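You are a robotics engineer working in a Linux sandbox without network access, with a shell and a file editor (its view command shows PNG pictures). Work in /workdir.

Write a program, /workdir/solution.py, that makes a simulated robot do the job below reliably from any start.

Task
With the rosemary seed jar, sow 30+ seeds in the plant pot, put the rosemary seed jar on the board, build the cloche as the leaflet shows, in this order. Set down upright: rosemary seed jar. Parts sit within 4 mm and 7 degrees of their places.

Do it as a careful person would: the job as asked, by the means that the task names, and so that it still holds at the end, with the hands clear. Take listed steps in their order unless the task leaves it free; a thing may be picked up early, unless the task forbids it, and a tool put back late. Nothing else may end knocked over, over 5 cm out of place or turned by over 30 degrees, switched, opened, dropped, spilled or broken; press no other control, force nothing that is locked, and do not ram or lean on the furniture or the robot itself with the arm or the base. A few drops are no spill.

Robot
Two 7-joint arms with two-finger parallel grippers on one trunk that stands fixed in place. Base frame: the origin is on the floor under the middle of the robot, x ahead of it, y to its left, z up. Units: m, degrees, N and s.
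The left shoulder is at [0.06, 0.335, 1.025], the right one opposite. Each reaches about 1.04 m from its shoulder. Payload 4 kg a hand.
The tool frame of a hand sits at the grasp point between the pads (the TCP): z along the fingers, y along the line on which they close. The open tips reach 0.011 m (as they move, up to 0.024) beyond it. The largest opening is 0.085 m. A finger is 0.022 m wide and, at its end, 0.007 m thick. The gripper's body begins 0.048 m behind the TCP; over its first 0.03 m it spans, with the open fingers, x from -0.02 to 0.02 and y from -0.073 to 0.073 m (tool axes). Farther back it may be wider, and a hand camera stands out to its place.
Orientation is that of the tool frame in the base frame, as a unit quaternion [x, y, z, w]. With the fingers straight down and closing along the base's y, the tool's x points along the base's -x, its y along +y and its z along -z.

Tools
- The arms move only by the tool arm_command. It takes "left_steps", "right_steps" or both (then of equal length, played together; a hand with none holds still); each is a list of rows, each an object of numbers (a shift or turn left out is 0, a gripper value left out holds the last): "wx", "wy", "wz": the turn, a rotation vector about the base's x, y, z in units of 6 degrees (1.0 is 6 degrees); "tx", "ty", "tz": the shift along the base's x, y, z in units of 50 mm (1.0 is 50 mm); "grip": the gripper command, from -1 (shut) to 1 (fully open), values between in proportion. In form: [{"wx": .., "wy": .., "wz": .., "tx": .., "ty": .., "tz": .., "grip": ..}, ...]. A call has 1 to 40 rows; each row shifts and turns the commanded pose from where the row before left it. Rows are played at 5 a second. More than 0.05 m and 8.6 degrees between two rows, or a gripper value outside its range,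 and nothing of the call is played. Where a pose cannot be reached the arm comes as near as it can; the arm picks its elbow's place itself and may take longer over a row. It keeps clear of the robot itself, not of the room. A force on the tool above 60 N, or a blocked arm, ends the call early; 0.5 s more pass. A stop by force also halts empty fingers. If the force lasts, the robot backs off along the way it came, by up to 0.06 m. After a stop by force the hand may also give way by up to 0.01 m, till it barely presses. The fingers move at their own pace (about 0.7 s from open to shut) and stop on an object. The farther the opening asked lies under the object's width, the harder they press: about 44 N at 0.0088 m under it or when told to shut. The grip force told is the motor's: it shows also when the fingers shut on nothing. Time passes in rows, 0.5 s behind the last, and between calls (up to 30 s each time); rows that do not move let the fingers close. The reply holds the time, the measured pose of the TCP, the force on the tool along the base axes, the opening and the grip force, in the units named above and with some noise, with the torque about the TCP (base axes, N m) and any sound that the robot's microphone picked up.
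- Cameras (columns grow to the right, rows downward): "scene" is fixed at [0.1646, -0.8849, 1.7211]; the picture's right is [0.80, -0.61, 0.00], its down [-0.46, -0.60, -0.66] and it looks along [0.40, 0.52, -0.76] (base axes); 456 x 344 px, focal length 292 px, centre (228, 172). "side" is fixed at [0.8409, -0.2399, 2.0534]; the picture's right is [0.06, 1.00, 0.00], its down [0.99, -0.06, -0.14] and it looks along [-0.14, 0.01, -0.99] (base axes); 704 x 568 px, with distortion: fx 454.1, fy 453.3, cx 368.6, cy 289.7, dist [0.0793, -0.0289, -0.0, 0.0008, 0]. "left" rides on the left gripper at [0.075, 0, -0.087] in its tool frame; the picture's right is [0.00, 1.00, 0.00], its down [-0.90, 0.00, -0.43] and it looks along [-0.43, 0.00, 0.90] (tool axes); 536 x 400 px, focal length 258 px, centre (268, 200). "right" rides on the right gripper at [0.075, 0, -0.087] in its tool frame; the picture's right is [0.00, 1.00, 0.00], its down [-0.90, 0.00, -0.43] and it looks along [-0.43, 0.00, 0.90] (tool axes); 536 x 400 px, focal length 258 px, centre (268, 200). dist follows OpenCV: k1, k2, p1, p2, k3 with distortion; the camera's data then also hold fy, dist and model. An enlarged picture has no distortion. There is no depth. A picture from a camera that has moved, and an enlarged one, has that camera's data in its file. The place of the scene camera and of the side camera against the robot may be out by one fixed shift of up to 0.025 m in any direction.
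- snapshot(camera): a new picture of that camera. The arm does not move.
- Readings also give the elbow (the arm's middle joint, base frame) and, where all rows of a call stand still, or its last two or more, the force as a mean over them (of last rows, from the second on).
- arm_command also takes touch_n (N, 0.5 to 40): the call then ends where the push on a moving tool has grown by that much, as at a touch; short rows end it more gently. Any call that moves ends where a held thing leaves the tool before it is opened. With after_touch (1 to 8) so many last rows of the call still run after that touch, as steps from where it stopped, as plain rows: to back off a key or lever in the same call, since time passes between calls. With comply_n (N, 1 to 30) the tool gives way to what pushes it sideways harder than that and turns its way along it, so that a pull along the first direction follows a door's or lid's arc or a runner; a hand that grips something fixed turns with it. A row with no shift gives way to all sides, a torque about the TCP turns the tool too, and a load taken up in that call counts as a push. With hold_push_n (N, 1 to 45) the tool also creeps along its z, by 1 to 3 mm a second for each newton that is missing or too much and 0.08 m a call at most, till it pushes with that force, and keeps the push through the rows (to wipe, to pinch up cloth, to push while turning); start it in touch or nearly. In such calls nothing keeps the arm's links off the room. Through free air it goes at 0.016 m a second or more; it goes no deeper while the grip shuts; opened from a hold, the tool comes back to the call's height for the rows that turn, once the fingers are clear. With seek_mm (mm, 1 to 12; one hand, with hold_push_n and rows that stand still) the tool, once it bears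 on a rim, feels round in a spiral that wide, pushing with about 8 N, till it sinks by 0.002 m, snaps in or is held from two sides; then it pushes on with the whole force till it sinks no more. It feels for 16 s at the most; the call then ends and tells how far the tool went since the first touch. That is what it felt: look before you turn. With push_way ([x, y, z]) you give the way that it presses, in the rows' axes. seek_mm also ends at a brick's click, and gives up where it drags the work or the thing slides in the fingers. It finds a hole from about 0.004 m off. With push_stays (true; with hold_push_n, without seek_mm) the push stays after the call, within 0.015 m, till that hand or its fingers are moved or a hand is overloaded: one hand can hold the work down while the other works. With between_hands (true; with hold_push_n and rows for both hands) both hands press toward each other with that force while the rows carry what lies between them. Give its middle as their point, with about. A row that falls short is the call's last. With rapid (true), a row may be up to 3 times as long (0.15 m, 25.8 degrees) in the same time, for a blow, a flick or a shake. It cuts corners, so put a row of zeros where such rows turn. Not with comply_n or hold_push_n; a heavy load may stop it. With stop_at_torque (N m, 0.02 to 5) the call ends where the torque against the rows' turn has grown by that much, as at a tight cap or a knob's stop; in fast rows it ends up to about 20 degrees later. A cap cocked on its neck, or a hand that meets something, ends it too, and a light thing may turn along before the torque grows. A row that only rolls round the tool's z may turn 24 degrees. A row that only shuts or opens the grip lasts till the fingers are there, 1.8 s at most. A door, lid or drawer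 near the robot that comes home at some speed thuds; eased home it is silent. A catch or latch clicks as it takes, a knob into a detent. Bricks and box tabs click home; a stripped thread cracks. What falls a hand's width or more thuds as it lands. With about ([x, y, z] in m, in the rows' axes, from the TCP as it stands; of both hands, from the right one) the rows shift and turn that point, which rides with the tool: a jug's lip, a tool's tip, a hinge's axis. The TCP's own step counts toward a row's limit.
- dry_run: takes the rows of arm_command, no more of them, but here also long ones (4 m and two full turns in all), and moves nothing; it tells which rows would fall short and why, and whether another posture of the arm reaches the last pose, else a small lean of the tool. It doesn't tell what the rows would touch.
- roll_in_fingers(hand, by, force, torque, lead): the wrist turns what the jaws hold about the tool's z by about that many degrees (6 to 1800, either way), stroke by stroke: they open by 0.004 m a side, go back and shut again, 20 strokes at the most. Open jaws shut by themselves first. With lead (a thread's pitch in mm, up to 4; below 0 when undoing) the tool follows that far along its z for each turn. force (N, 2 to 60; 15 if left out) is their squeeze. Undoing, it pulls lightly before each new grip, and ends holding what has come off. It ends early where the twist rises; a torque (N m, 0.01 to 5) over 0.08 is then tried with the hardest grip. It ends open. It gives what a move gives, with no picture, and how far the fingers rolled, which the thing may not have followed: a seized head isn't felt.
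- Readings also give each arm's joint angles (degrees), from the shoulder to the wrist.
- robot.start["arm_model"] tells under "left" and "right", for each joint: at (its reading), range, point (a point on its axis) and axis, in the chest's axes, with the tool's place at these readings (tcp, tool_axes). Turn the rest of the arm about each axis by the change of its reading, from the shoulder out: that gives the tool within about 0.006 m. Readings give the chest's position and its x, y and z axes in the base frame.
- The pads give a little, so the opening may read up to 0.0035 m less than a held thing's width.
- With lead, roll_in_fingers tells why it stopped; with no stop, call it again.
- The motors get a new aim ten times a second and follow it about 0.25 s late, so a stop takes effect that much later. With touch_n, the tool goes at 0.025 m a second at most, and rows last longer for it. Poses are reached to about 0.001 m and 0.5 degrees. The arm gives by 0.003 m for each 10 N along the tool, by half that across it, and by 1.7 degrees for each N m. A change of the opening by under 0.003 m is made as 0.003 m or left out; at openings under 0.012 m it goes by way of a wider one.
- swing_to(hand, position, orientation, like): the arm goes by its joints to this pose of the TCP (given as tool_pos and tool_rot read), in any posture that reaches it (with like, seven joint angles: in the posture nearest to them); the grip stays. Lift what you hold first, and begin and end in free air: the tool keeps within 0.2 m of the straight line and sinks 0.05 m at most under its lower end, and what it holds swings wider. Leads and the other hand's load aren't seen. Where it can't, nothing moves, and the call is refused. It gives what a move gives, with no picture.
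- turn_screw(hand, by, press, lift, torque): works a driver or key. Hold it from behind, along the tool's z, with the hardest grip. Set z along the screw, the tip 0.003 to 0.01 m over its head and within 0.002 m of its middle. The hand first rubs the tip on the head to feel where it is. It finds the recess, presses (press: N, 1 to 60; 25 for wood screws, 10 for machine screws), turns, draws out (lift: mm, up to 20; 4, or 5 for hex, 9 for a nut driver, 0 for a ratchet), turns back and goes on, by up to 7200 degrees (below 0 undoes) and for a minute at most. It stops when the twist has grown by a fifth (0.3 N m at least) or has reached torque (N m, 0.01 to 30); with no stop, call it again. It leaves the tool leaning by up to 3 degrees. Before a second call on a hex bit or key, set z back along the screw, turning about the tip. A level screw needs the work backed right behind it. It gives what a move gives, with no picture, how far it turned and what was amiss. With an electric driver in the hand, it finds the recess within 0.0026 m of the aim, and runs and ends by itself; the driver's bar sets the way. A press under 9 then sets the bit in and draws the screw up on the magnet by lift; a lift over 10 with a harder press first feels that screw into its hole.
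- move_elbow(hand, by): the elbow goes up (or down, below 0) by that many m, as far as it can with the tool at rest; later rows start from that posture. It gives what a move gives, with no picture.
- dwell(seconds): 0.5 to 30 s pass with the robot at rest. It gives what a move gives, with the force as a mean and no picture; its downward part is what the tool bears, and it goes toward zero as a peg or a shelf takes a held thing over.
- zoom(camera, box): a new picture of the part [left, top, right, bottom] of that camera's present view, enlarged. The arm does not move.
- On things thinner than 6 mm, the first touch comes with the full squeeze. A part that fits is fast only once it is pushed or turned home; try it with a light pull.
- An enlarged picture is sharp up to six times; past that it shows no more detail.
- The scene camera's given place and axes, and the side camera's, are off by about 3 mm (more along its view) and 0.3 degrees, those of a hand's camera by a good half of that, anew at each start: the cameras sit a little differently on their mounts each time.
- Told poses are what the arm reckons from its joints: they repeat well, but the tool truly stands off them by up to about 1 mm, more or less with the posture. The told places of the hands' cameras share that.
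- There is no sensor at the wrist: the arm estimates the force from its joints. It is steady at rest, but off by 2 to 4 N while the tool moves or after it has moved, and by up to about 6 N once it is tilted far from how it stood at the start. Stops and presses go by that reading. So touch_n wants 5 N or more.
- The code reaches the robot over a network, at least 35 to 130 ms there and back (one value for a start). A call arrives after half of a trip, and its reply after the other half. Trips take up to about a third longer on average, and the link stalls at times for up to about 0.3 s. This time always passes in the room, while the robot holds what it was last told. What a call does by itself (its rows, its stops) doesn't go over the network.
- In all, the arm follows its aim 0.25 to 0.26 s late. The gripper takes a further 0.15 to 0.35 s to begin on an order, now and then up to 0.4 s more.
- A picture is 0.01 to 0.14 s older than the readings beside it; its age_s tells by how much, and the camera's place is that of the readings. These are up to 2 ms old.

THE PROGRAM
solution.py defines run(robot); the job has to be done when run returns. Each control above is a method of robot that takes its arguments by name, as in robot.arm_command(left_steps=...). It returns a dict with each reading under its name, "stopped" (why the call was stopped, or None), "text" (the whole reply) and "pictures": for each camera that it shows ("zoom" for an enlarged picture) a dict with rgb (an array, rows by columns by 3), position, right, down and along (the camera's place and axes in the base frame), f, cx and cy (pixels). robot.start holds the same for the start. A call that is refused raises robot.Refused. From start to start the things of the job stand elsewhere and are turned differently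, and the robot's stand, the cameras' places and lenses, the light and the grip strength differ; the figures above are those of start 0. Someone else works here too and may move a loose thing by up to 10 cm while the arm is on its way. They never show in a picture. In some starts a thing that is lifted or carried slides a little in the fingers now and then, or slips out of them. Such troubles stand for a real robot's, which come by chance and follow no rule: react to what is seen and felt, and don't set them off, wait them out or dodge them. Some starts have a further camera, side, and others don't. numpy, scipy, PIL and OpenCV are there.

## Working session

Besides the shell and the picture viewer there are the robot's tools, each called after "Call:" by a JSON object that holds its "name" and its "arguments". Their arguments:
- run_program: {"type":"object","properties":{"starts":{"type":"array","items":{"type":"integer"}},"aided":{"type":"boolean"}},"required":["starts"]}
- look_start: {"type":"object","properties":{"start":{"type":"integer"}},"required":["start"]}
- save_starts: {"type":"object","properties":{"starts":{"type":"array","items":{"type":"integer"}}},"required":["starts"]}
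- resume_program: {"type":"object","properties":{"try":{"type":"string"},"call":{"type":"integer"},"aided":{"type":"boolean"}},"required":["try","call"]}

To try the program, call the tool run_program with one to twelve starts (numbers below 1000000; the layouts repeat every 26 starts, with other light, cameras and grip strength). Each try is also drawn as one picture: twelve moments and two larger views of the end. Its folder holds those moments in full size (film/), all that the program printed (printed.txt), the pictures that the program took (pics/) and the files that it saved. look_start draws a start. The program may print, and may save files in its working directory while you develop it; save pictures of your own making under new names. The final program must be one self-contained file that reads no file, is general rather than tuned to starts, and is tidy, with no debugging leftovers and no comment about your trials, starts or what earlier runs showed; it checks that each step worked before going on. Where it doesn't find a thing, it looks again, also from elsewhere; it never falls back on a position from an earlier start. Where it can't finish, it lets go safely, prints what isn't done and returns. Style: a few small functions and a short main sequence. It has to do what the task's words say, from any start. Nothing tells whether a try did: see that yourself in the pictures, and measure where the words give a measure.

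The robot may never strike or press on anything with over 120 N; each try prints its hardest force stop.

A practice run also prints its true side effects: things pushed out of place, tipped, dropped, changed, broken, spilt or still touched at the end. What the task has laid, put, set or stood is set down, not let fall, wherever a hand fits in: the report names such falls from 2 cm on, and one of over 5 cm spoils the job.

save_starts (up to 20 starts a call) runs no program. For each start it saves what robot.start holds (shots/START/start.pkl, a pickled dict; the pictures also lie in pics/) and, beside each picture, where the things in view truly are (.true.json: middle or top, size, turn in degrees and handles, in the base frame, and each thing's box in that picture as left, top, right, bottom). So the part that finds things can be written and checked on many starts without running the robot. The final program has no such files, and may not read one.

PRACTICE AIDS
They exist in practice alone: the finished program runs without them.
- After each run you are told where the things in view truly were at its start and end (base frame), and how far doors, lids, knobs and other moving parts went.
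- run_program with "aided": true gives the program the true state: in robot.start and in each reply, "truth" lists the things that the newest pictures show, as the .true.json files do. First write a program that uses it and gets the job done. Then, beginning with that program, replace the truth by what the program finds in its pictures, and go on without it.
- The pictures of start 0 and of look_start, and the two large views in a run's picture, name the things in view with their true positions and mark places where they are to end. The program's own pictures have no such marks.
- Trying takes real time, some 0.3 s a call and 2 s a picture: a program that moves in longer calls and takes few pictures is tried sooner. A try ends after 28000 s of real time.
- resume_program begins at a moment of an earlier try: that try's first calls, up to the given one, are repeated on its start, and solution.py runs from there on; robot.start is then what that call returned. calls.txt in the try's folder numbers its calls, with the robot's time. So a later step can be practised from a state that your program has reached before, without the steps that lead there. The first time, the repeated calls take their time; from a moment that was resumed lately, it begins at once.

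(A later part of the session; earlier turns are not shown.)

View /workdir/w/a.png

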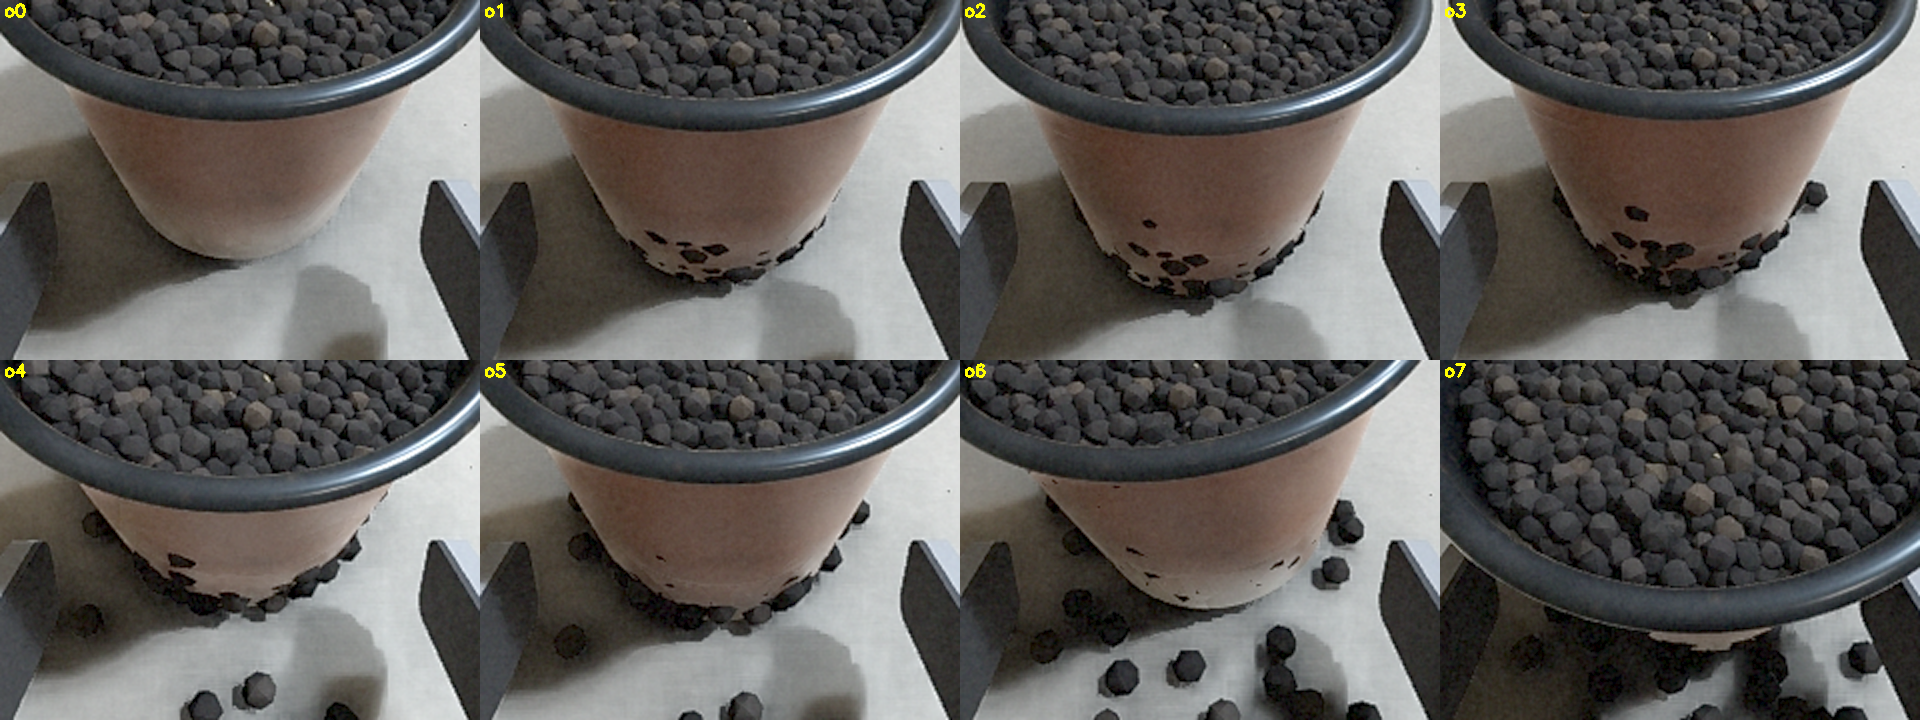

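```bash
cd /workdir && ls && cat lib0.py && cat meas.py
```

```text
lib0.py
meas.py
mont.py
pics
runs
shots
show.sh
solution.py
start0
t.py
tools_list.py
w
import numpy as np, cv2, pickle
from scipy.spatial.transform import Rotation as Rot
class Bot:
    def __init__(s,robot):
        s.r=robot; s.last=robot.start; s.cmd={}
        for h in('left','right'): s.sync(h)
        s.n=0
    def pose(s,h): return np.array(s.last[h+'_tool_pos']),Rot.from_quat(s.last[h+'_tool_rot'])
    def sync(s,h): s.cmd[h]=s.pose(h)
    def rows(s,h,p,R=None,v=0.04,w=7.5,grip=None):
        p0,R0=s.pose(h); R=R0 if R is None else R
        d=np.array(p)-p0; rv=(R*R0.inv()).as_rotvec(degrees=True)
        n=int(max(1,np.ceil(np.linalg.norm(d)/v),np.ceil(np.linalg.norm(rv)/w)))
        row=dict(zip(('tx','ty','tz','wx','wy','wz'),map(float,np.r_[d/n/0.05,rv/n/6])))
        if grip is not None: row['grip']=grip
        return [dict(row) for _ in range(n)]
    def send(s,h,rows,**k):
        for i in range(0,len(rows),40):
            s.last=s.r.arm_command(**{h+'_steps':rows[i:i+40]},**k)
            if s.last['stopped']: print('STOP',s.last['stopped']); break
        return s.last
    def move(s,h,p,R=None,v=0.04,w=7.5,grip=None,**k): return s.send(h,s.rows(h,p,R,v,w,grip),**k)
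    def save(s,pic,name):
        cv2.imwrite(name+'.png',pic['rgb'][:,:,::-1]); pickle.dump(pic,open(name+'.pkl','wb'))
    def snap(s,c,name):
        p=s.r.snapshot(camera=c); pic=p['pictures'][c]; s.save(pic,name); return pic
    def zoom(s,c,box,name):
        p=s.r.zoom(camera=c,box=[int(b) for b in box]); pic=p['pictures']['zoom']; s.save(pic,name); return pic
def proj(c,P):
    d=np.asarray(P)-c['position']; z=d@c['along']
    return np.stack([c['cx']+c['f']*(d@c['right'])/z,c['cy']+c['f']*(d@c['down'])/z],-1)
DOWN=Rot.from_quat([0,1,0,0])
def ori(yaw=0,pitch=0):
    # pitch>0: fingers lean ahead
    return Rot.from_euler('z',yaw,degrees=True)*Rot.from_euler('y',-pitch,degrees=True)*DOWN
CAM=np.array([0.075,0,-0.087]); AL=np.array([-0.43,0,0.903])
def view(P,d,yaw=0,pitch=0,up=0.0):
    R=ori(yaw,pitch); al=Rot.from_euler('y',up,degrees=True).apply(AL)
    return np.array(P)-R.apply(CAM+d*al),R
def up(yaw=0,pitch=0,roll=0):
    return Rot.from_euler('z',yaw,degrees=True)*Rot.from_euler('y',-pitch,degrees=True)*DOWN*Rot.from_euler('z',180+roll,degrees=True)
def viewu(P,d,yaw=0,elev=90,off=10):
    # camera ray to P is 'elev' below level; P appears 'off' degrees above the picture's middle
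    pitch=(90-elev)+25.5-off
    R=up(yaw,pitch); al=Rot.from_euler('y',off,degrees=True).apply(AL)
    return np.array(P)-R.apply(CAM+d*al),R
def flip(b):
    b.last=b.r.arm_command(left_steps=[{'wz':180/8/6}]*8,right_steps=[{'wz':-180/8/6}]*8)
def truth(r): return {t['name']:t for t in r['truth']}
def zoomat(b,h,P,size,name):
    c=b.r.snapshot(camera=h)['pictures'][h]; u=proj(c,P); s=max(34,size/2*c['f']/((np.array(P)-c['position'])@c['along']))
    return b.zoom(h,[max(0,u[0]-s*1.34),max(0,u[1]-s),min(536,u[0]+s*1.34),min(400,u[1]+s)],name)
def gripcmd(w): return float(np.clip(w/0.085*2-1,-1,1))
def longrows(b,h,poses):
    p0,R0=b.pose(h); out=[]
    for p,R in poses:
        out.append(dict(zip(('tx','ty','tz','wx','wy','wz'),map(float,np.r_[(np.array(p)-p0)/0.05,(R*R0.inv()).as_rotvec(degrees=True)/6])))); p0,R0=np.array(p),R
    return out
def say(b,h,tag):
    r=b.last; print(tag,'t',r['t'],r[h+'_tool_pos'],'F',r[h+'_wrist_force'],'M',r[h+'_moment'],'w',r[h+'_width'],r[h+'_finger_force'],'q',r[h+'_joint angles'],'el',r[h+'_elbow'],r['stopped'])
    for l in r['text'].split('\n'):
        if not l.startswith(('t:','left_','right_','chest','left joints','right joints')): print('   >>',l)
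class Kin:
    def __init__(s,start,h):
        m=start['arm_model'][h]; A=np.array(start['chest axes']).T; c=np.array(start['chest position'])
        s.at=np.radians(m['at']); s.lim=np.radians(m['range'])
        s.pt=np.array(m['point'])@A.T+c; s.ax=np.array(m['axis'])@A.T; s.ax/=np.linalg.norm(s.ax,axis=1)[:,None]
        s.tcp=A@np.array(m['tcp'])+c; s.R0=Rot.from_matrix(A@np.array(m['tool_axes']).T).as_matrix()
    def fk(s,q):
        M=Rot.from_rotvec(s.ax*(q-s.at)[:,None]).as_matrix()
        R=np.eye(3);t=np.zeros(3);P=[];X=[]
        for i in range(7):
            P.append(R@s.pt[i]+t);X.append(R@s.ax[i])
            R=R@M[i]; t=P[-1]-R@s.pt[i]
        P=np.array(P);X=np.array(X);p=R@s.tcp+t
        return p,R@s.R0,P,np.vstack([np.cross(X,p-P).T,X.T])
    def ik(s,q,p,R,n=30,lam=0.02,null=None):
        q=q.copy(); Rm=R.as_matrix()
        for _ in range(n):
            pp,RR,P,J=s.fk(q); e=np.r_[p-pp,Rot.from_matrix(Rm@RR.T).as_rotvec()]
            Ji=J.T@np.linalg.inv(J@J.T+lam**2*np.eye(6)); dq=Ji@e
            if null is not None: dq+=(np.eye(7)-Ji@J)@null(q,P)
            q=np.clip(q+dq*min(1,0.3/(abs(dq).max()+1e-12)),s.lim[:,0],s.lim[:,1])
        return q,np.linalg.norm(e[:3])+0.2*np.linalg.norm(e[3:])
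def swing(b,K,h,p,R,like):
    q,e=K.ik(np.radians(like),np.array(p),R)
    b.last=b.r.swing_to(hand=h,position=list(map(float,p)),orientation=R.as_quat().tolist(),like=np.degrees(q).tolist())
def tr(b,*names,cam="left"):
    r=b.r.snapshot(camera=cam)
    T=truth(r)
    for n in names:
        if n in T: print('      T',n,T[n]['centre'],'yaw',T[n]['yaw'],'tilt',T[n]['tilt'],T[n]['foot_top_z'])
import numpy as np,pickle,cv2
from scipy.optimize import least_squares
from scipy.ndimage import map_coordinates,gaussian_filter
from lib0 import *
def L(n,run='004_start1'): return pickle.load(open(f'runs/{run}/{n}.pkl','rb'))
def ray(c,u):
    d=c['along']+c['right']*(u[0]-c['cx'])/c['f']+c['down']*(u[1]-c['cy'])/c['f']; return d/np.linalg.norm(d)
def onz(c,u,z):
    d=ray(c,u); return c['position']+d*(z-c['position'][2])/d[2]
def onplane(c,u,p,n):
    d=ray(c,u); return c['position']+d*((np.array(p)-c['position'])@n)/(d@n)
def tri(obs):
    A=np.zeros((3,3));b=np.zeros(3)
    for c,u in obs:
        d=ray(c,u);M=np.eye(3)-np.outer(d,d);A+=M;b+=M@c['position']
    return np.linalg.solve(A,b)
def circ(x,y,z,r,n=90):
    a=np.linspace(0,2*np.pi,n,endpoint=False); return np.c_[x+r*np.cos(a),y+r*np.sin(a),np.full(n,z)]
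def draw(c,curves,k=2):
    im=cv2.resize(c['rgb'][:,:,::-1],None,fx=k,fy=k,interpolation=cv2.INTER_CUBIC).copy()
    for P in curves:
        for u in proj(c,P): cv2.circle(im,(int(round(u[0]*k*4)),int(round(u[1]*k*4))),4,(0,0,255),-1,cv2.LINE_AA,2)
    return im
def grid(c,k=2,step=20):
    im=cv2.resize(c['rgb'][:,:,::-1],None,fx=k,fy=k,interpolation=cv2.INTER_CUBIC).copy()
    return im
def corr(c,k):
    c=dict(c); B=np.c_[c['right'],c['down'],c['along']]
    c['position']=c['position']+B@k[:3]; B=B@Rot.from_rotvec(k[3:6]).as_matrix()
    c['right'],c['down'],c['along']=B.T; return c
def edges(c,P,T,w):
    if 'sm' not in c: c['sm']=np.sqrt(gaussian_filter(c['rgb'].astype(float),(0.8,0.8,0)))
    u=proj(c,P); t=proj(c,P+1e-4*T)-u; t/=np.linalg.norm(t,axis=1)[:,None]+1e-12; n=np.c_[-t[:,1],t[:,0]]
    s=np.arange(-w-1,w+1.01,0.5)
    prof=0
    for dt in(-2,-1,0,1,2):
        q=u[:,None]+s[None,:,None]*n[:,None]+dt*t[:,None]-0.5
        prof=prof+np.stack([map_coordinates(c['sm'][:,:,k],[q[...,1],q[...,0]],order=1,mode='nearest') for k in range(3)],-1)/5
    g=np.linalg.norm(prof[:,2:]-prof[:,:-2],axis=-1); s=s[1:-1]
    i=np.argmax((g*np.exp(-0.5*(s/w)**2))[:,1:-1],1)+1; r=np.arange(len(i))
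    a,b,cc=g[r,i-1],g[r,i],g[r,i+1]
    off=s[i]+0.5*np.clip(0.5*(a-cc)/np.minimum(a-2*b+cc,-1e-9),-1,1)
    H,W=c['rgb'].shape[:2]
    ok=(b>=a)&(b>=cc)&(b>0.25)&(u[:,0]>3)&(u[:,0]<W-3)&(u[:,1]>3)&(u[:,1]<H-3)
    return u+off[:,None]*n,n,ok
def ring(x,y,z,r,n=90):
    a=np.linspace(0,2*np.pi,n,endpoint=False); return np.c_[x+r*np.cos(a),y+r*np.sin(a),np.full(n,z)],np.c_[-np.sin(a),np.cos(a),0*a]
def seg(a,b,n=8):
    a,b=np.array(a),np.array(b); s=np.linspace(0.15,0.85,n)[:,None]; return a+s*(b-a),np.tile((b-a)/np.linalg.norm(b-a),(n,1))
def fit(model,p0,pics,camidx,ws=(6,4,3,2,2),prior=None,ncam=0,sig=(0.002,0.003)):
    p=np.r_[p0,np.zeros(6*ncam)]; m=len(p0)
    def cam(p,j): return corr(pics[j],p[m+6*camidx[j]:m+6*camidx[j]+6]) if ncam else pics[j]
    def pts(p,j):
        cs=model(p[:m],cam(p,j)); return np.vstack([a for a,b in cs]),np.vstack([b for a,b in cs])
    for w in ws:
        E=[edges(cam(p,j),*pts(p,j),w) for j in range(len(pics))]
        def res(p):
            r=[(((proj(cam(p,j),pts(p,j)[0])-e)*n).sum(1))[ok] for j,(e,n,ok) in enumerate(E)]
            r.append(p[m:]/np.tile([sig[0]]*3+[sig[1]]*3,ncam))
            if prior: r.append(prior(p[:m]))
            return np.concatenate(r)
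        o=least_squares(res,p,loss='cauchy',f_scale=max(0.5,w/4),x_scale=1e-3); p=o.x
    print('med',np.median(abs(o.fun)),len(o.fun))
    return p,[draw(cam(p,j),[pts(p,j)[0]]) for j in range(len(pics))]
def sil(c,x,y,z0,r0,z1,r1,n=20):
    d=c['position']-[x,y,0]; D=np.hypot(d[0],d[1]); k=(r1-r0)/(z1-z0); rc=r0+k*(d[2]-z0)
    a0=np.arctan2(d[1],d[0]); da=np.arccos(np.clip(rc/D,-1,1)); out=[]
    for a in(a0+da,a0-da):
        e=np.array([np.cos(a),np.sin(a),0]); out.append(seg(np.array([x,y,z0])+r0*e,np.array([x,y,z1])+r1*e,n))
    return out
def arc(c,x,y,z,r,half=75,n=30,far=False):
    d=c['position']-[x,y,0]; a=np.arctan2(d[1],d[0])+np.radians(np.linspace(-half,half,n))+np.pi*far
    return np.c_[x+r*np.cos(a),y+r*np.sin(a),np.full(n,z)],np.c_[-np.sin(a),np.cos(a),0*a]
def torus(c,x,y,z,R,r,n=60,sign=1):
    P,T=ring(x,y,z,R,n); v=P-c['position']; N=np.cross(T,v); N/=np.linalg.norm(N,axis=1)[:,None]
    cen=np.array([x,y,z])-c['position']; s=np.sign(np.mean(np.sum(N*(P-[x,y,z]),1)))
    return P+sign*s*r*N,T
```

```bash
cd /workdir && cat mont.py show.sh tools_list.py && ls runs shots shots/1 shots/1/pics && python tools_list.py && sed -n '/^def run/,$p' solution.py
```

```text
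import sys,cv2,numpy as np
def mont(files,out,cols=3,w=None,labels=None):
    ims=[cv2.imread(f) if isinstance(f,str) else f for f in files]
    if w: ims=[cv2.resize(i,(w,int(i.shape[0]*w/i.shape[1])),interpolation=cv2.INTER_AREA if w<i.shape[1] else cv2.INTER_CUBIC) for i in ims]
    H=max(i.shape[0] for i in ims);W=max(i.shape[1] for i in ims)
    rows=(len(ims)+cols-1)//cols
    M=np.zeros((rows*H,cols*W,3),np.uint8)
    for k,i in enumerate(ims):
        r,c=divmod(k,cols);M[r*H:r*H+i.shape[0],c*W:c*W+i.shape[1]]=i
        if labels: cv2.putText(M,str(labels[k]),(c*W+4,r*H+16),0,0.55,(0,255,255),2)
    cv2.imwrite(out,M)
if __name__=='__main__':
    out=sys.argv[1];cols=int(sys.argv[2]);w=int(sys.argv[3]) or None
    fs=sys.argv[4:]
    mont(fs,out,cols,w,[f.split('/')[-1][:-4] if 'shots' not in f else f.split('/')[1] for f in fs])
D=${1:-$(ls -d runs/* | tail -1)}; echo $D; cat $D/printed.txt | sed 's/ q \[.*\] el \[[^]]*\]//; s/; the commanded pose is now the measured one//' | grep -v '^   >> stopped\|^STOP' | cut -c1-200
import json,pickle,glob,os
import numpy as np
for s in range(26):
    T={}
    for f in glob.glob(f'shots/{s}/pics/*.true.json'):
        for t in json.load(open(f))['things']: T[t['name']]=t
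    d=pickle.load(open(f'shots/{s}/start.pkl','rb'))
    g=lambda n:(T[n].get('centre',[0,0])[:2], T[n].get('yaw')) if n in T else None
    print(s,'jar',g('rosemary seed jar'),'pot',g('plant pot'),'dish',g('cloche dish'),T['cloche dish'].get('foot_top_z'),'leaf',g('cloche leaflet'),'L',np.round(d['left_tool_pos'],2).tolist(),'R',np.round(d['right_tool_pos'],2).tolist(), 'sc',np.round(d['pictures']['scene']['position'],2).tolist(), np.round(d['pictures']['side']['position'],2).tolist() if 'side' in d['pictures'] else None)
    for n,t in T.items():
        if 'size' not in t: print('     ',t)
runs:
003_start1
004_start1
005_start1
006_start1
007_start1
008_start1
009_start1
010_start1
011_start1

shots:
0
1
10
11
12
13
14
15
16
17
18
19
2
20
21
22
23
24
25
3
4
5
6
7
8
9

shots/1:
pics
start.pkl

shots/1/pics:
000_left.json
000_left.png
000_left.true.json
000_right.json
000_right.png
000_right.true.json
000_scene.json
000_scene.png
000_scene.true.json
000_side.json
000_side.png
000_side.true.json
0 jar ([0.697, 0.279], -76.0) pot ([0.924, -0.106], 79.0) dish ([0.656, -0.09], -92.0) [0.808, 0.845] leaf None L [0.43, 0.16, 1.11] R [0.42, -0.19, 1.14] sc [0.16, -0.88, 1.72] [0.84, -0.24, 2.05]
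1 jar ([0.695, 0.283], -87.0) pot ([0.911, 0.024], 121.0) dish ([0.668, -0.042], -89.0) [0.808, 0.845] leaf None L [0.41, 0.2, 1.13] R [0.36, -0.12, 1.17] sc [0.06, -0.78, 1.55] [0.8, -0.2, 1.98]
2 jar ([0.68, 0.309], -92.0) pot ([0.893, -0.04], 154.0) dish ([0.665, -0.085], 95.0) [0.808, 0.848] leaf ([0.596, -0.654], -91.0) L [0.43, 0.16, 1.1] R [0.32, -0.56, 1.12] sc [1.1, -0.79, 1.77] [0.65, -0.15, 2.04]
3 jar ([0.65, 0.39], -87.0) pot ([0.877, -0.103], -118.0) dish ([0.616, 0.029], -91.0) [0.808, 0.845] leaf None L [0.39, 0.24, 1.16] R [0.45, -0.07, 1.09] sc [1.08, -0.74, 1.64] [0.93, -0.04, 2.31]
4 jar ([0.681, 0.269], -84.0) pot ([0.86, -0.174], -76.0) dish ([0.617, -0.075], -90.0) [0.808, 0.845] leaf ([0.603, -0.642], -92.0) L [0.43, 0.16, 1.13] R [0.32, -0.56, 1.12] sc [1.11, -0.77, 1.75] [0.75, -0.24, 2.02]
5 jar ([0.673, 0.323], -82.0) pot ([0.883, -0.199], 139.0) dish ([0.653, -0.031], -91.0) [0.808, 0.845] leaf None L [0.38, 0.26, 1.14] R [0.43, -0.16, 1.13] sc [1.28, -0.92, 1.51] [0.68, -0.31, 2.05]
6 jar ([0.628, 0.308], -78.0) pot ([0.841, -0.066], -82.0) dish ([0.612, -0.05], -90.0) [0.808, 0.845] leaf None L [0.29, 0.59, 1.07] R [0.36, -0.12, 1.17] sc [-0.0, -0.85, 1.67] [0.74, -0.12, 2.16]
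7 jar ([0.605, 0.307], -77.0) pot ([0.84, -0.025], 120.0) dish ([0.559, -0.049], -89.0) [0.808, 0.845] leaf None L [0.41, 0.21, 1.14] R [0.43, -0.17, 1.09] sc [1.1, -0.95, 1.55] [0.43, -0.11, 1.98]
8 jar ([0.658, 0.361], -92.0) pot ([0.835, -0.105], 168.0) dish ([0.622, -0.044], -92.0) [0.808, 0.845] leaf ([0.622, -0.56], -85.0) L [0.41, 0.2, 1.17] R [0.44, -0.61, 1.04] sc [1.13, -0.59, 1.81] [0.52, -0.18, 2.02]
      {'name': 'cloth drawer', 'centre': [0.671, -0.53, 0.689], 'handles': [[0.478, -0.53, 0.71]], 'moves': 'slides', 'axis': [-1.0, 0.0, 0.0], 'now': 0.0, 'shut_open': [0.0, 0.3]}
9 jar ([0.669, 0.338], -96.0) pot ([0.851, -0.023], 71.0) dish ([0.626, -0.018], -90.0) [0.808, 0.845] leaf None L [0.48, 0.26, 1.07] R [0.43, -0.15, 1.12] sc [1.16, -0.67, 1.73] [0.45, -0.25, 1.98]
10 jar ([0.641, 0.372], -77.0) pot ([0.875, -0.016], -42.0) dish ([0.633, -0.036], -90.0) [0.808, 0.845] leaf None L [0.44, 0.32, 1.08] R [0.43, -0.15, 1.15] sc [0.9, 0.57, 1.7] [-0.01, -0.99, 1.22]
11 jar ([0.578, 0.326], -78.0) pot ([0.856, 0.03], -174.0) dish ([0.575, -0.032], -89.0) [0.808, 0.845] leaf None L [0.48, 0.26, 1.06] R [0.44, -0.13, 1.08] sc [1.16, -0.92, 1.58] [0.55, -0.15, 2.01]
      {'name': 'label drawer', 'centre': [0.621, -0.05, 0.689], 'handles': [[0.428, -0.05, 0.71]], 'moves': 'slides', 'axis': [-1.0, 0.0, 0.0], 'now': 0.0, 'shut_open': [0.0, 0.3], 'box': [32, 93, 113, 101]}
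12 jar ([0.584, 0.381], -92.0) pot ([0.786, -0.075], -175.0) dish ([0.563, 0.021], 89.0) [0.808, 0.845] leaf None L [0.47, 0.27, 1.07] R [0.36, -0.11, 1.16] sc [0.86, 0.44, 1.82] [-0.73, -1.37, 1.42]
13 jar ([0.669, 0.433], -89.0) pot ([0.948, 0.147], 90.0) dish ([0.67, 0.033], -88.0) [0.808, 0.845] leaf ([0.662, -0.494], -87.0) L [0.43, 0.34, 1.13] R [0.47, -0.57, 1.04] sc [1.25, -0.61, 1.69] [0.83, -0.09, 2.0]
      {'name': 'cloth drawer', 'centre': [0.721, -0.48, 0.689], 'handles': [[0.528, -0.48, 0.71]], 'moves': 'slides', 'axis': [-1.0, 0.0, 0.0], 'now': 0.0, 'shut_open': [0.0, 0.3], 'box': [0, 175, 15, 180]}
14 jar ([0.701, 0.389], -82.0) pot ([0.978, 0.019], -180.0) dish ([0.673, 0.038], -92.0) [0.808, 0.845] leaf None L [0.38, 0.25, 1.13] R [0.45, -0.07, 1.11] sc [1.13, 0.28, 1.82] [1.04, -1.02, 1.35]
15 jar ([0.597, 0.304], -80.0) pot ([0.814, -0.128], 147.0) dish ([0.566, -0.055], -90.0) [0.808, 0.845] leaf None L [0.41, 0.2, 1.15] R [0.36, -0.1, 1.15] sc [0.66, 0.43, 1.79] [-0.15, -1.33, 1.55]
16 jar ([0.615, 0.3], -86.0) pot ([0.874, -0.203], -116.0) dish ([0.614, -0.087], -94.0) [0.808, 0.845] leaf ([0.602, -0.627], -88.0) L [0.35, 0.15, 1.16] R [0.33, -0.56, 1.16] sc [1.18, -0.7, 1.71] [0.92, 0.07, 1.93]
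17 jar ([0.626, 0.253], -86.0) pot ([0.791, -0.174], 148.0) dish ([0.562, -0.096], -91.0) [0.808, 0.845] leaf None L [0.43, 0.17, 1.08] R [0.36, -0.11, 1.15] sc [1.18, -1.37, 1.65] [0.49, -0.22, 2.03]
18 jar ([0.706, 0.379], -95.0) pot ([0.898, 0.094], 78.0) dish ([0.66, 0.016], -90.0) [0.808, 0.845] leaf None L [0.47, 0.27, 1.07] R [0.44, -0.13, 1.13] sc [1.28, -0.74, 1.55] [-0.12, -0.99, 1.74]
19 jar ([0.648, 0.411], -83.0) pot ([0.89, -0.119], 83.0) dish ([0.623, 0.007], -92.0) [0.808, 0.845] leaf None L [0.41, 0.35, 1.1] R [0.45, -0.1, 1.08] sc [1.15, -0.81, 1.66] [0.63, -0.05, 2.04]
20 jar ([0.666, 0.415], -79.0) pot ([0.909, 0.007], 99.0) dish ([0.665, 0.063], -86.0) [0.808, 0.845] leaf None L [0.41, 0.36, 1.12] R [0.45, -0.1, 1.1] sc [0.84, -0.68, 1.81] [-0.11, -1.11, 1.48]
21 jar ([0.651, 0.405], -90.0) pot ([0.882, -0.076], -137.0) dish ([0.617, 0.039], 87.0) [0.808, 0.845] leaf None L [0.44, 0.32, 1.06] R [0.44, -0.12, 1.12] sc [0.96, 0.63, 2.11] [0.1, -0.67, 1.62]
22 jar ([0.585, 0.297], -85.0) pot ([0.781, -0.086], -79.0) dish ([0.56, -0.089], -88.0) [0.808, 0.845] leaf None L [0.48, 0.26, 1.08] R [0.36, -0.11, 1.17] sc [1.14, -1.25, 1.7] [0.53, -0.28, 2.0]
23 jar ([0.661, 0.225], -88.0) pot ([0.828, -0.019], -112.0) dish ([0.609, -0.117], -91.0) [0.808, 0.845] leaf None L [0.44, 0.13, 1.13] R [0.43, -0.16, 1.12] sc [1.2, -0.96, 1.58] [0.66, -0.2, 2.01]
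24 jar ([0.662, 0.254], -90.0) pot ([0.936, -0.185], 101.0) dish ([0.613, -0.103], -90.0) [0.808, 0.845] leaf None L [0.41, 0.21, 1.14] R [0.42, -0.2, 1.09] sc [1.09, -1.04, 1.55] [0.56, -0.26, 2.01]
25 jar ([0.733, 0.283], -94.0) pot ([0.899, -0.053], 93.0) dish ([0.653, -0.102], 95.0) [0.808, 0.845] leaf ([0.672, -0.708], -86.0) L [0.42, 0.19, 1.16] R [0.31, -0.57, 1.09] sc [1.3, -1.22, 1.88] [0.71, 0.05, 2.05]
def run(robot):
    b=Bot.__new__(Bot); b.r=robot; N='plant pot'; b.last=robot.dwell(seconds=0.5)
    f=Rot.from_euler('z',-10,degrees=True).apply([1,0,0])
    for i,(pitch,h,s,w) in enumerate(((66,0.035,0.005,0.076),(70,0.038,0.004,0.077),(73,0.043,0.004,0.078),(73,0.043,0.004,0.0765),(60,0.033,0.008,0.076),(66,0.035,0.005,0.074),(66,0.035,0.005,0.073),(66,0.035,0.005,0.072))):
        P=np.array(truth(robot.snapshot(camera='left'))[N]['centre']); print('==',pitch,h,s,w,P)
        R=up(-10,pitch); g=np.array([P[0],P[1],0.803+h])-s*f
        b.move('left',g-0.04*f,R,v=0.015); b.move('left',g,R,v=0.008); tr(b,N)
        b.send('left',[{'grip':gripcmd(w)}]); say(b,'left','grip'); b.last=robot.dwell(seconds=0.7); say(b,'left','dw')
        b.move('left',g+[0,0,0.04],R,v=0.008); say(b,'left','lift'); tr(b,N)
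        b.move('left',g+[-0.06,0,0.04],R,v=0.015); b.move('left',g+[0,0,0.04],R,v=0.015); say(b,'left','moved'); tr(b,N); b.snap('left',f'g{i}')
        foot=truth(robot.snapshot(camera='left'))[N]['centre'][2]-0.846
        b.move('left',g+[0,0,0.04-foot],R,v=0.008); say(b,'left','down'); tr(b,N)
        b.send('left',[{'grip':1}]); b.move('left',g-0.04*f,R,v=0.01); b.snap('left',f'o{i}')
```

View /workdir/start0/pics/000_scene.png

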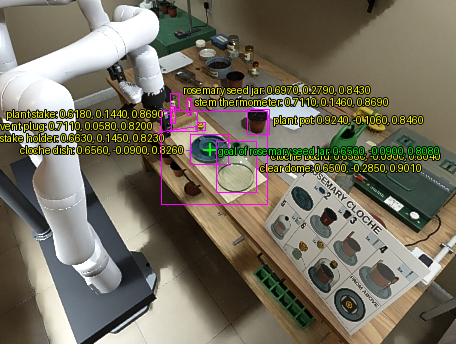

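```bash
cd /workdir && python mont.py w/m.png 4 400 $(for s in 0 1 2 3 6 12 13 24; do echo shots/$s/pics/000_left.png shots/$s/pics/000_right.png; done) && ls runs/004_start1 runs/003_start1 && cat shots/1/pics/000_scene.true.json | head -c 3000; python - <<'E'
import pickle
d=pickle.load(open('/workdir/shots/1/start.pkl','rb'))
print(d['arm_model']['left'])
print(d.keys())
E
```

```text
runs/003_start1:
board.pkl
board.png
calls.txt
dish.pkl
dish.png
dishz.pkl
dishz.png
dome.pkl
dome.png
domez.pkl
domez.png
film
film.png
jar.pkl
jar.png
jarz.pkl
jarz.png
leaf.pkl
leaf.png
leaf1.pkl
leaf1.png
leaf2.pkl
leaf2.png
leaf3.pkl
leaf3.png
leaf4.pkl
leaf4.png
pics
plug.pkl
plug.png
plugz.pkl
plugz.png
pot.pkl
pot.png
potz.pkl
potz.png
printed.txt
rleaf.pkl
rleaf.png
rleafz.pkl
rleafz.png
solution.py
stake.pkl
stake.png
stakez.pkl
stakez.png
thermometer.pkl
thermometer.png
thermometerz.pkl
thermometerz.png

runs/004_start1:
calls.txt
dish35L.pkl
dish35L.png
dish60L.pkl
dish60L.png
dish85R.pkl
dish85R.png
dish90L.pkl
dish90L.png
dome10.pkl
dome10.png
film
film.png
gripfront.pkl
gripfront.png
gripfrontc.pkl
gripfrontc.png
gripfronth.pkl
gripfronth.png
gripfrontz.pkl
gripfrontz.png
gripside.pkl
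gripside.png
jar20.pkl
jar20.png
neck20.pkl
neck20.png
neck80.pkl
neck80.png
pics
plug35.pkl
plug35.png
pot25.pkl
pot25.png
pot55.pkl
pot55.png
printed.txt
selfc.pkl
selfc.png
selfh.pkl
selfh.png
solution.py
stake25.pkl
stake25.png
{"time_s": 0.0, "things": [{"name": "rosemary seed jar", "centre": [0.695, 0.283, 0.843], "size": [0.04, 0.04, 0.086], "yaw": -87.0, "tilt": 0, "foot_top_z": [0.8, 0.886], "box": [140, 114, 152, 135]}, {"name": "plant pot", "centre": [0.911, 0.024, 0.846], "size": [0.101, 0.101, 0.085], "yaw": 121.0, "tilt": 0, "foot_top_z": [0.803, 0.888], "box": [219, 110, 246, 140]}, {"name": "board", "top": [0.668, -0.042, 0.808], "size": [0.55, 0.19], "yaw": -89.0}, {"name": "cloche dish", "centre": [0.668, -0.042, 0.826], "size": [0.168, 0.168, 0.037], "yaw": -89.0, "tilt": 0, "foot_top_z": [0.808, 0.845], "box": [172, 150, 222, 185]}, {"name": "plant stake", "centre": [0.621, 0.19, 0.869], "size": [0.003, 0.018, 0.115], "yaw": -89.0, "tilt": 2, "foot_top_z": [0.812, 0.927], "box": [138, 119, 145, 142]}, {"name": "stem thermometer", "centre": [0.714, 0.196, 0.869], "size": [0.014, 0.014, 0.115], "yaw": -89.0, "tilt": 4, "foot_top_z": [0.811, 0.927], "box": [159, 109, 164, 132]}, {"name": "clear dome", "centre": [0.67, -0.237, 0.901], "size": [0.152, 0.152, 0.186], "yaw": -89.0, "tilt": 0, "foot_top_z": [0.808, 0.994], "box": [215, 143, 267, 214]}, {"name": "vent plug", "centre": [0.717, 0.108, 0.82], "size": [0.038, 0.038, 0.025], "yaw": -89.0, "tilt": 0, "foot_top_z": [0.808, 0.833], "box": [174, 138, 185, 148]}, {"name": "stake holder", "centre": [0.666, 0.193, 0.823], "size": [0.04, 0.14, 0.03], "yaw": -89.0, "tilt": 0, "foot_top_z": [0.808, 0.838], "box": [135, 128, 173, 153]}]}{'at': [-13.82, 11.77, -42.25, 81.49, 7.88, 89.75, 152.1], 'range': [[-175.0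, 175.0], [-126.0, 126.0], [-175.0, 175.0], [2.0, 145.0], [-175.0, 175.0], [-117.0, 117.0], [-175.0, 175.0]], 'point': [[0.06, 0.33, -0.1284], [0.0587, 0.3352, 0.0], [0.0989, 0.3517, 0.206], [0.1376, 0.3563, 0.4128], [0.3189, 0.2533, 0.4127], [0.4125, 0.2036, 0.4123], [0.4123, 0.2035, 0.2448]], 'axis': [[0.0, 0.0, -1.0], [-0.2388, 0.9711, 0.0], [0.1981, 0.0487, 0.979], [0.4625, 0.876, -0.1372], [0.884, -0.4674, -0.0045], [0.4674, 0.884, -0.0001], [-0.0002, -0.0001, -1.0]], 'slides': [False, False, False, False, False, False, False], 'tcp': [0.4123, 0.2035, 0.1028], 'tool_axes': [[-1.0, -0.0006, 0.0002], [-0.0006, 1.0, -0.0001], [-0.0002, -0.0001, -1.0]]}
dict_keys(['stopped', 'text', 't', 'left_tool_pos', 'left_tool_rot', 'left_wrist_force', 'left_moment', 'left_width', 'left_finger_force', 'left_joint angles', 'left_elbow', 'right_tool_pos', 'right_tool_rot', 'right_wrist_force', 'right_moment', 'right_width', 'right_finger_force', 'right_joint angles', 'right_elbow', 'chest position', 'chest axes', 'pictures', 'arm_model'])
```

View /workdir/w/m.png

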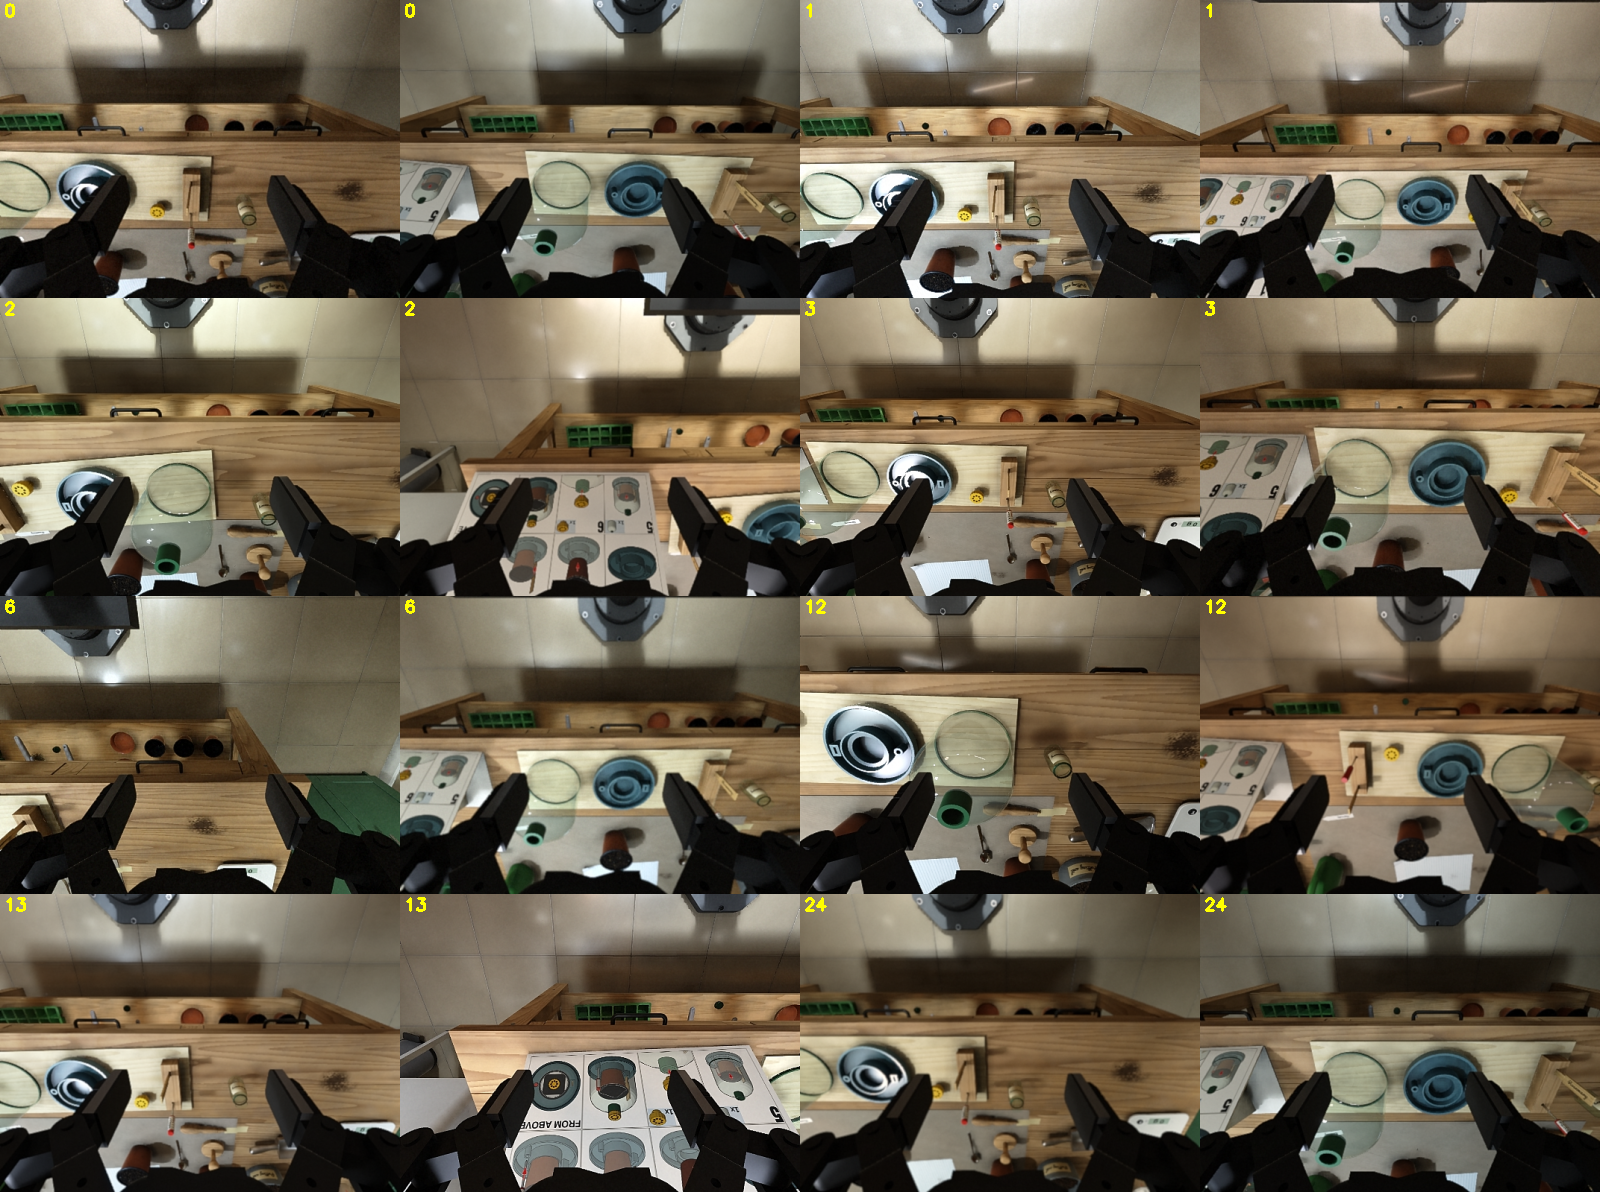

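```bash
cd /workdir && python mont.py w/m.png 4 456 $(for s in 2 3 5 7 10 12 13 14 15 16 21 24; do echo shots/$s/pics/000_scene.png; done) && python mont.py w/m2.png 3 536 runs/003_start1/{rleafz,leaf2,leaf3,stakez,thermometerz,dishz}.png runs/004_start1/{stake25,dish35L,plug35}.png
```

```text
(no output)
```

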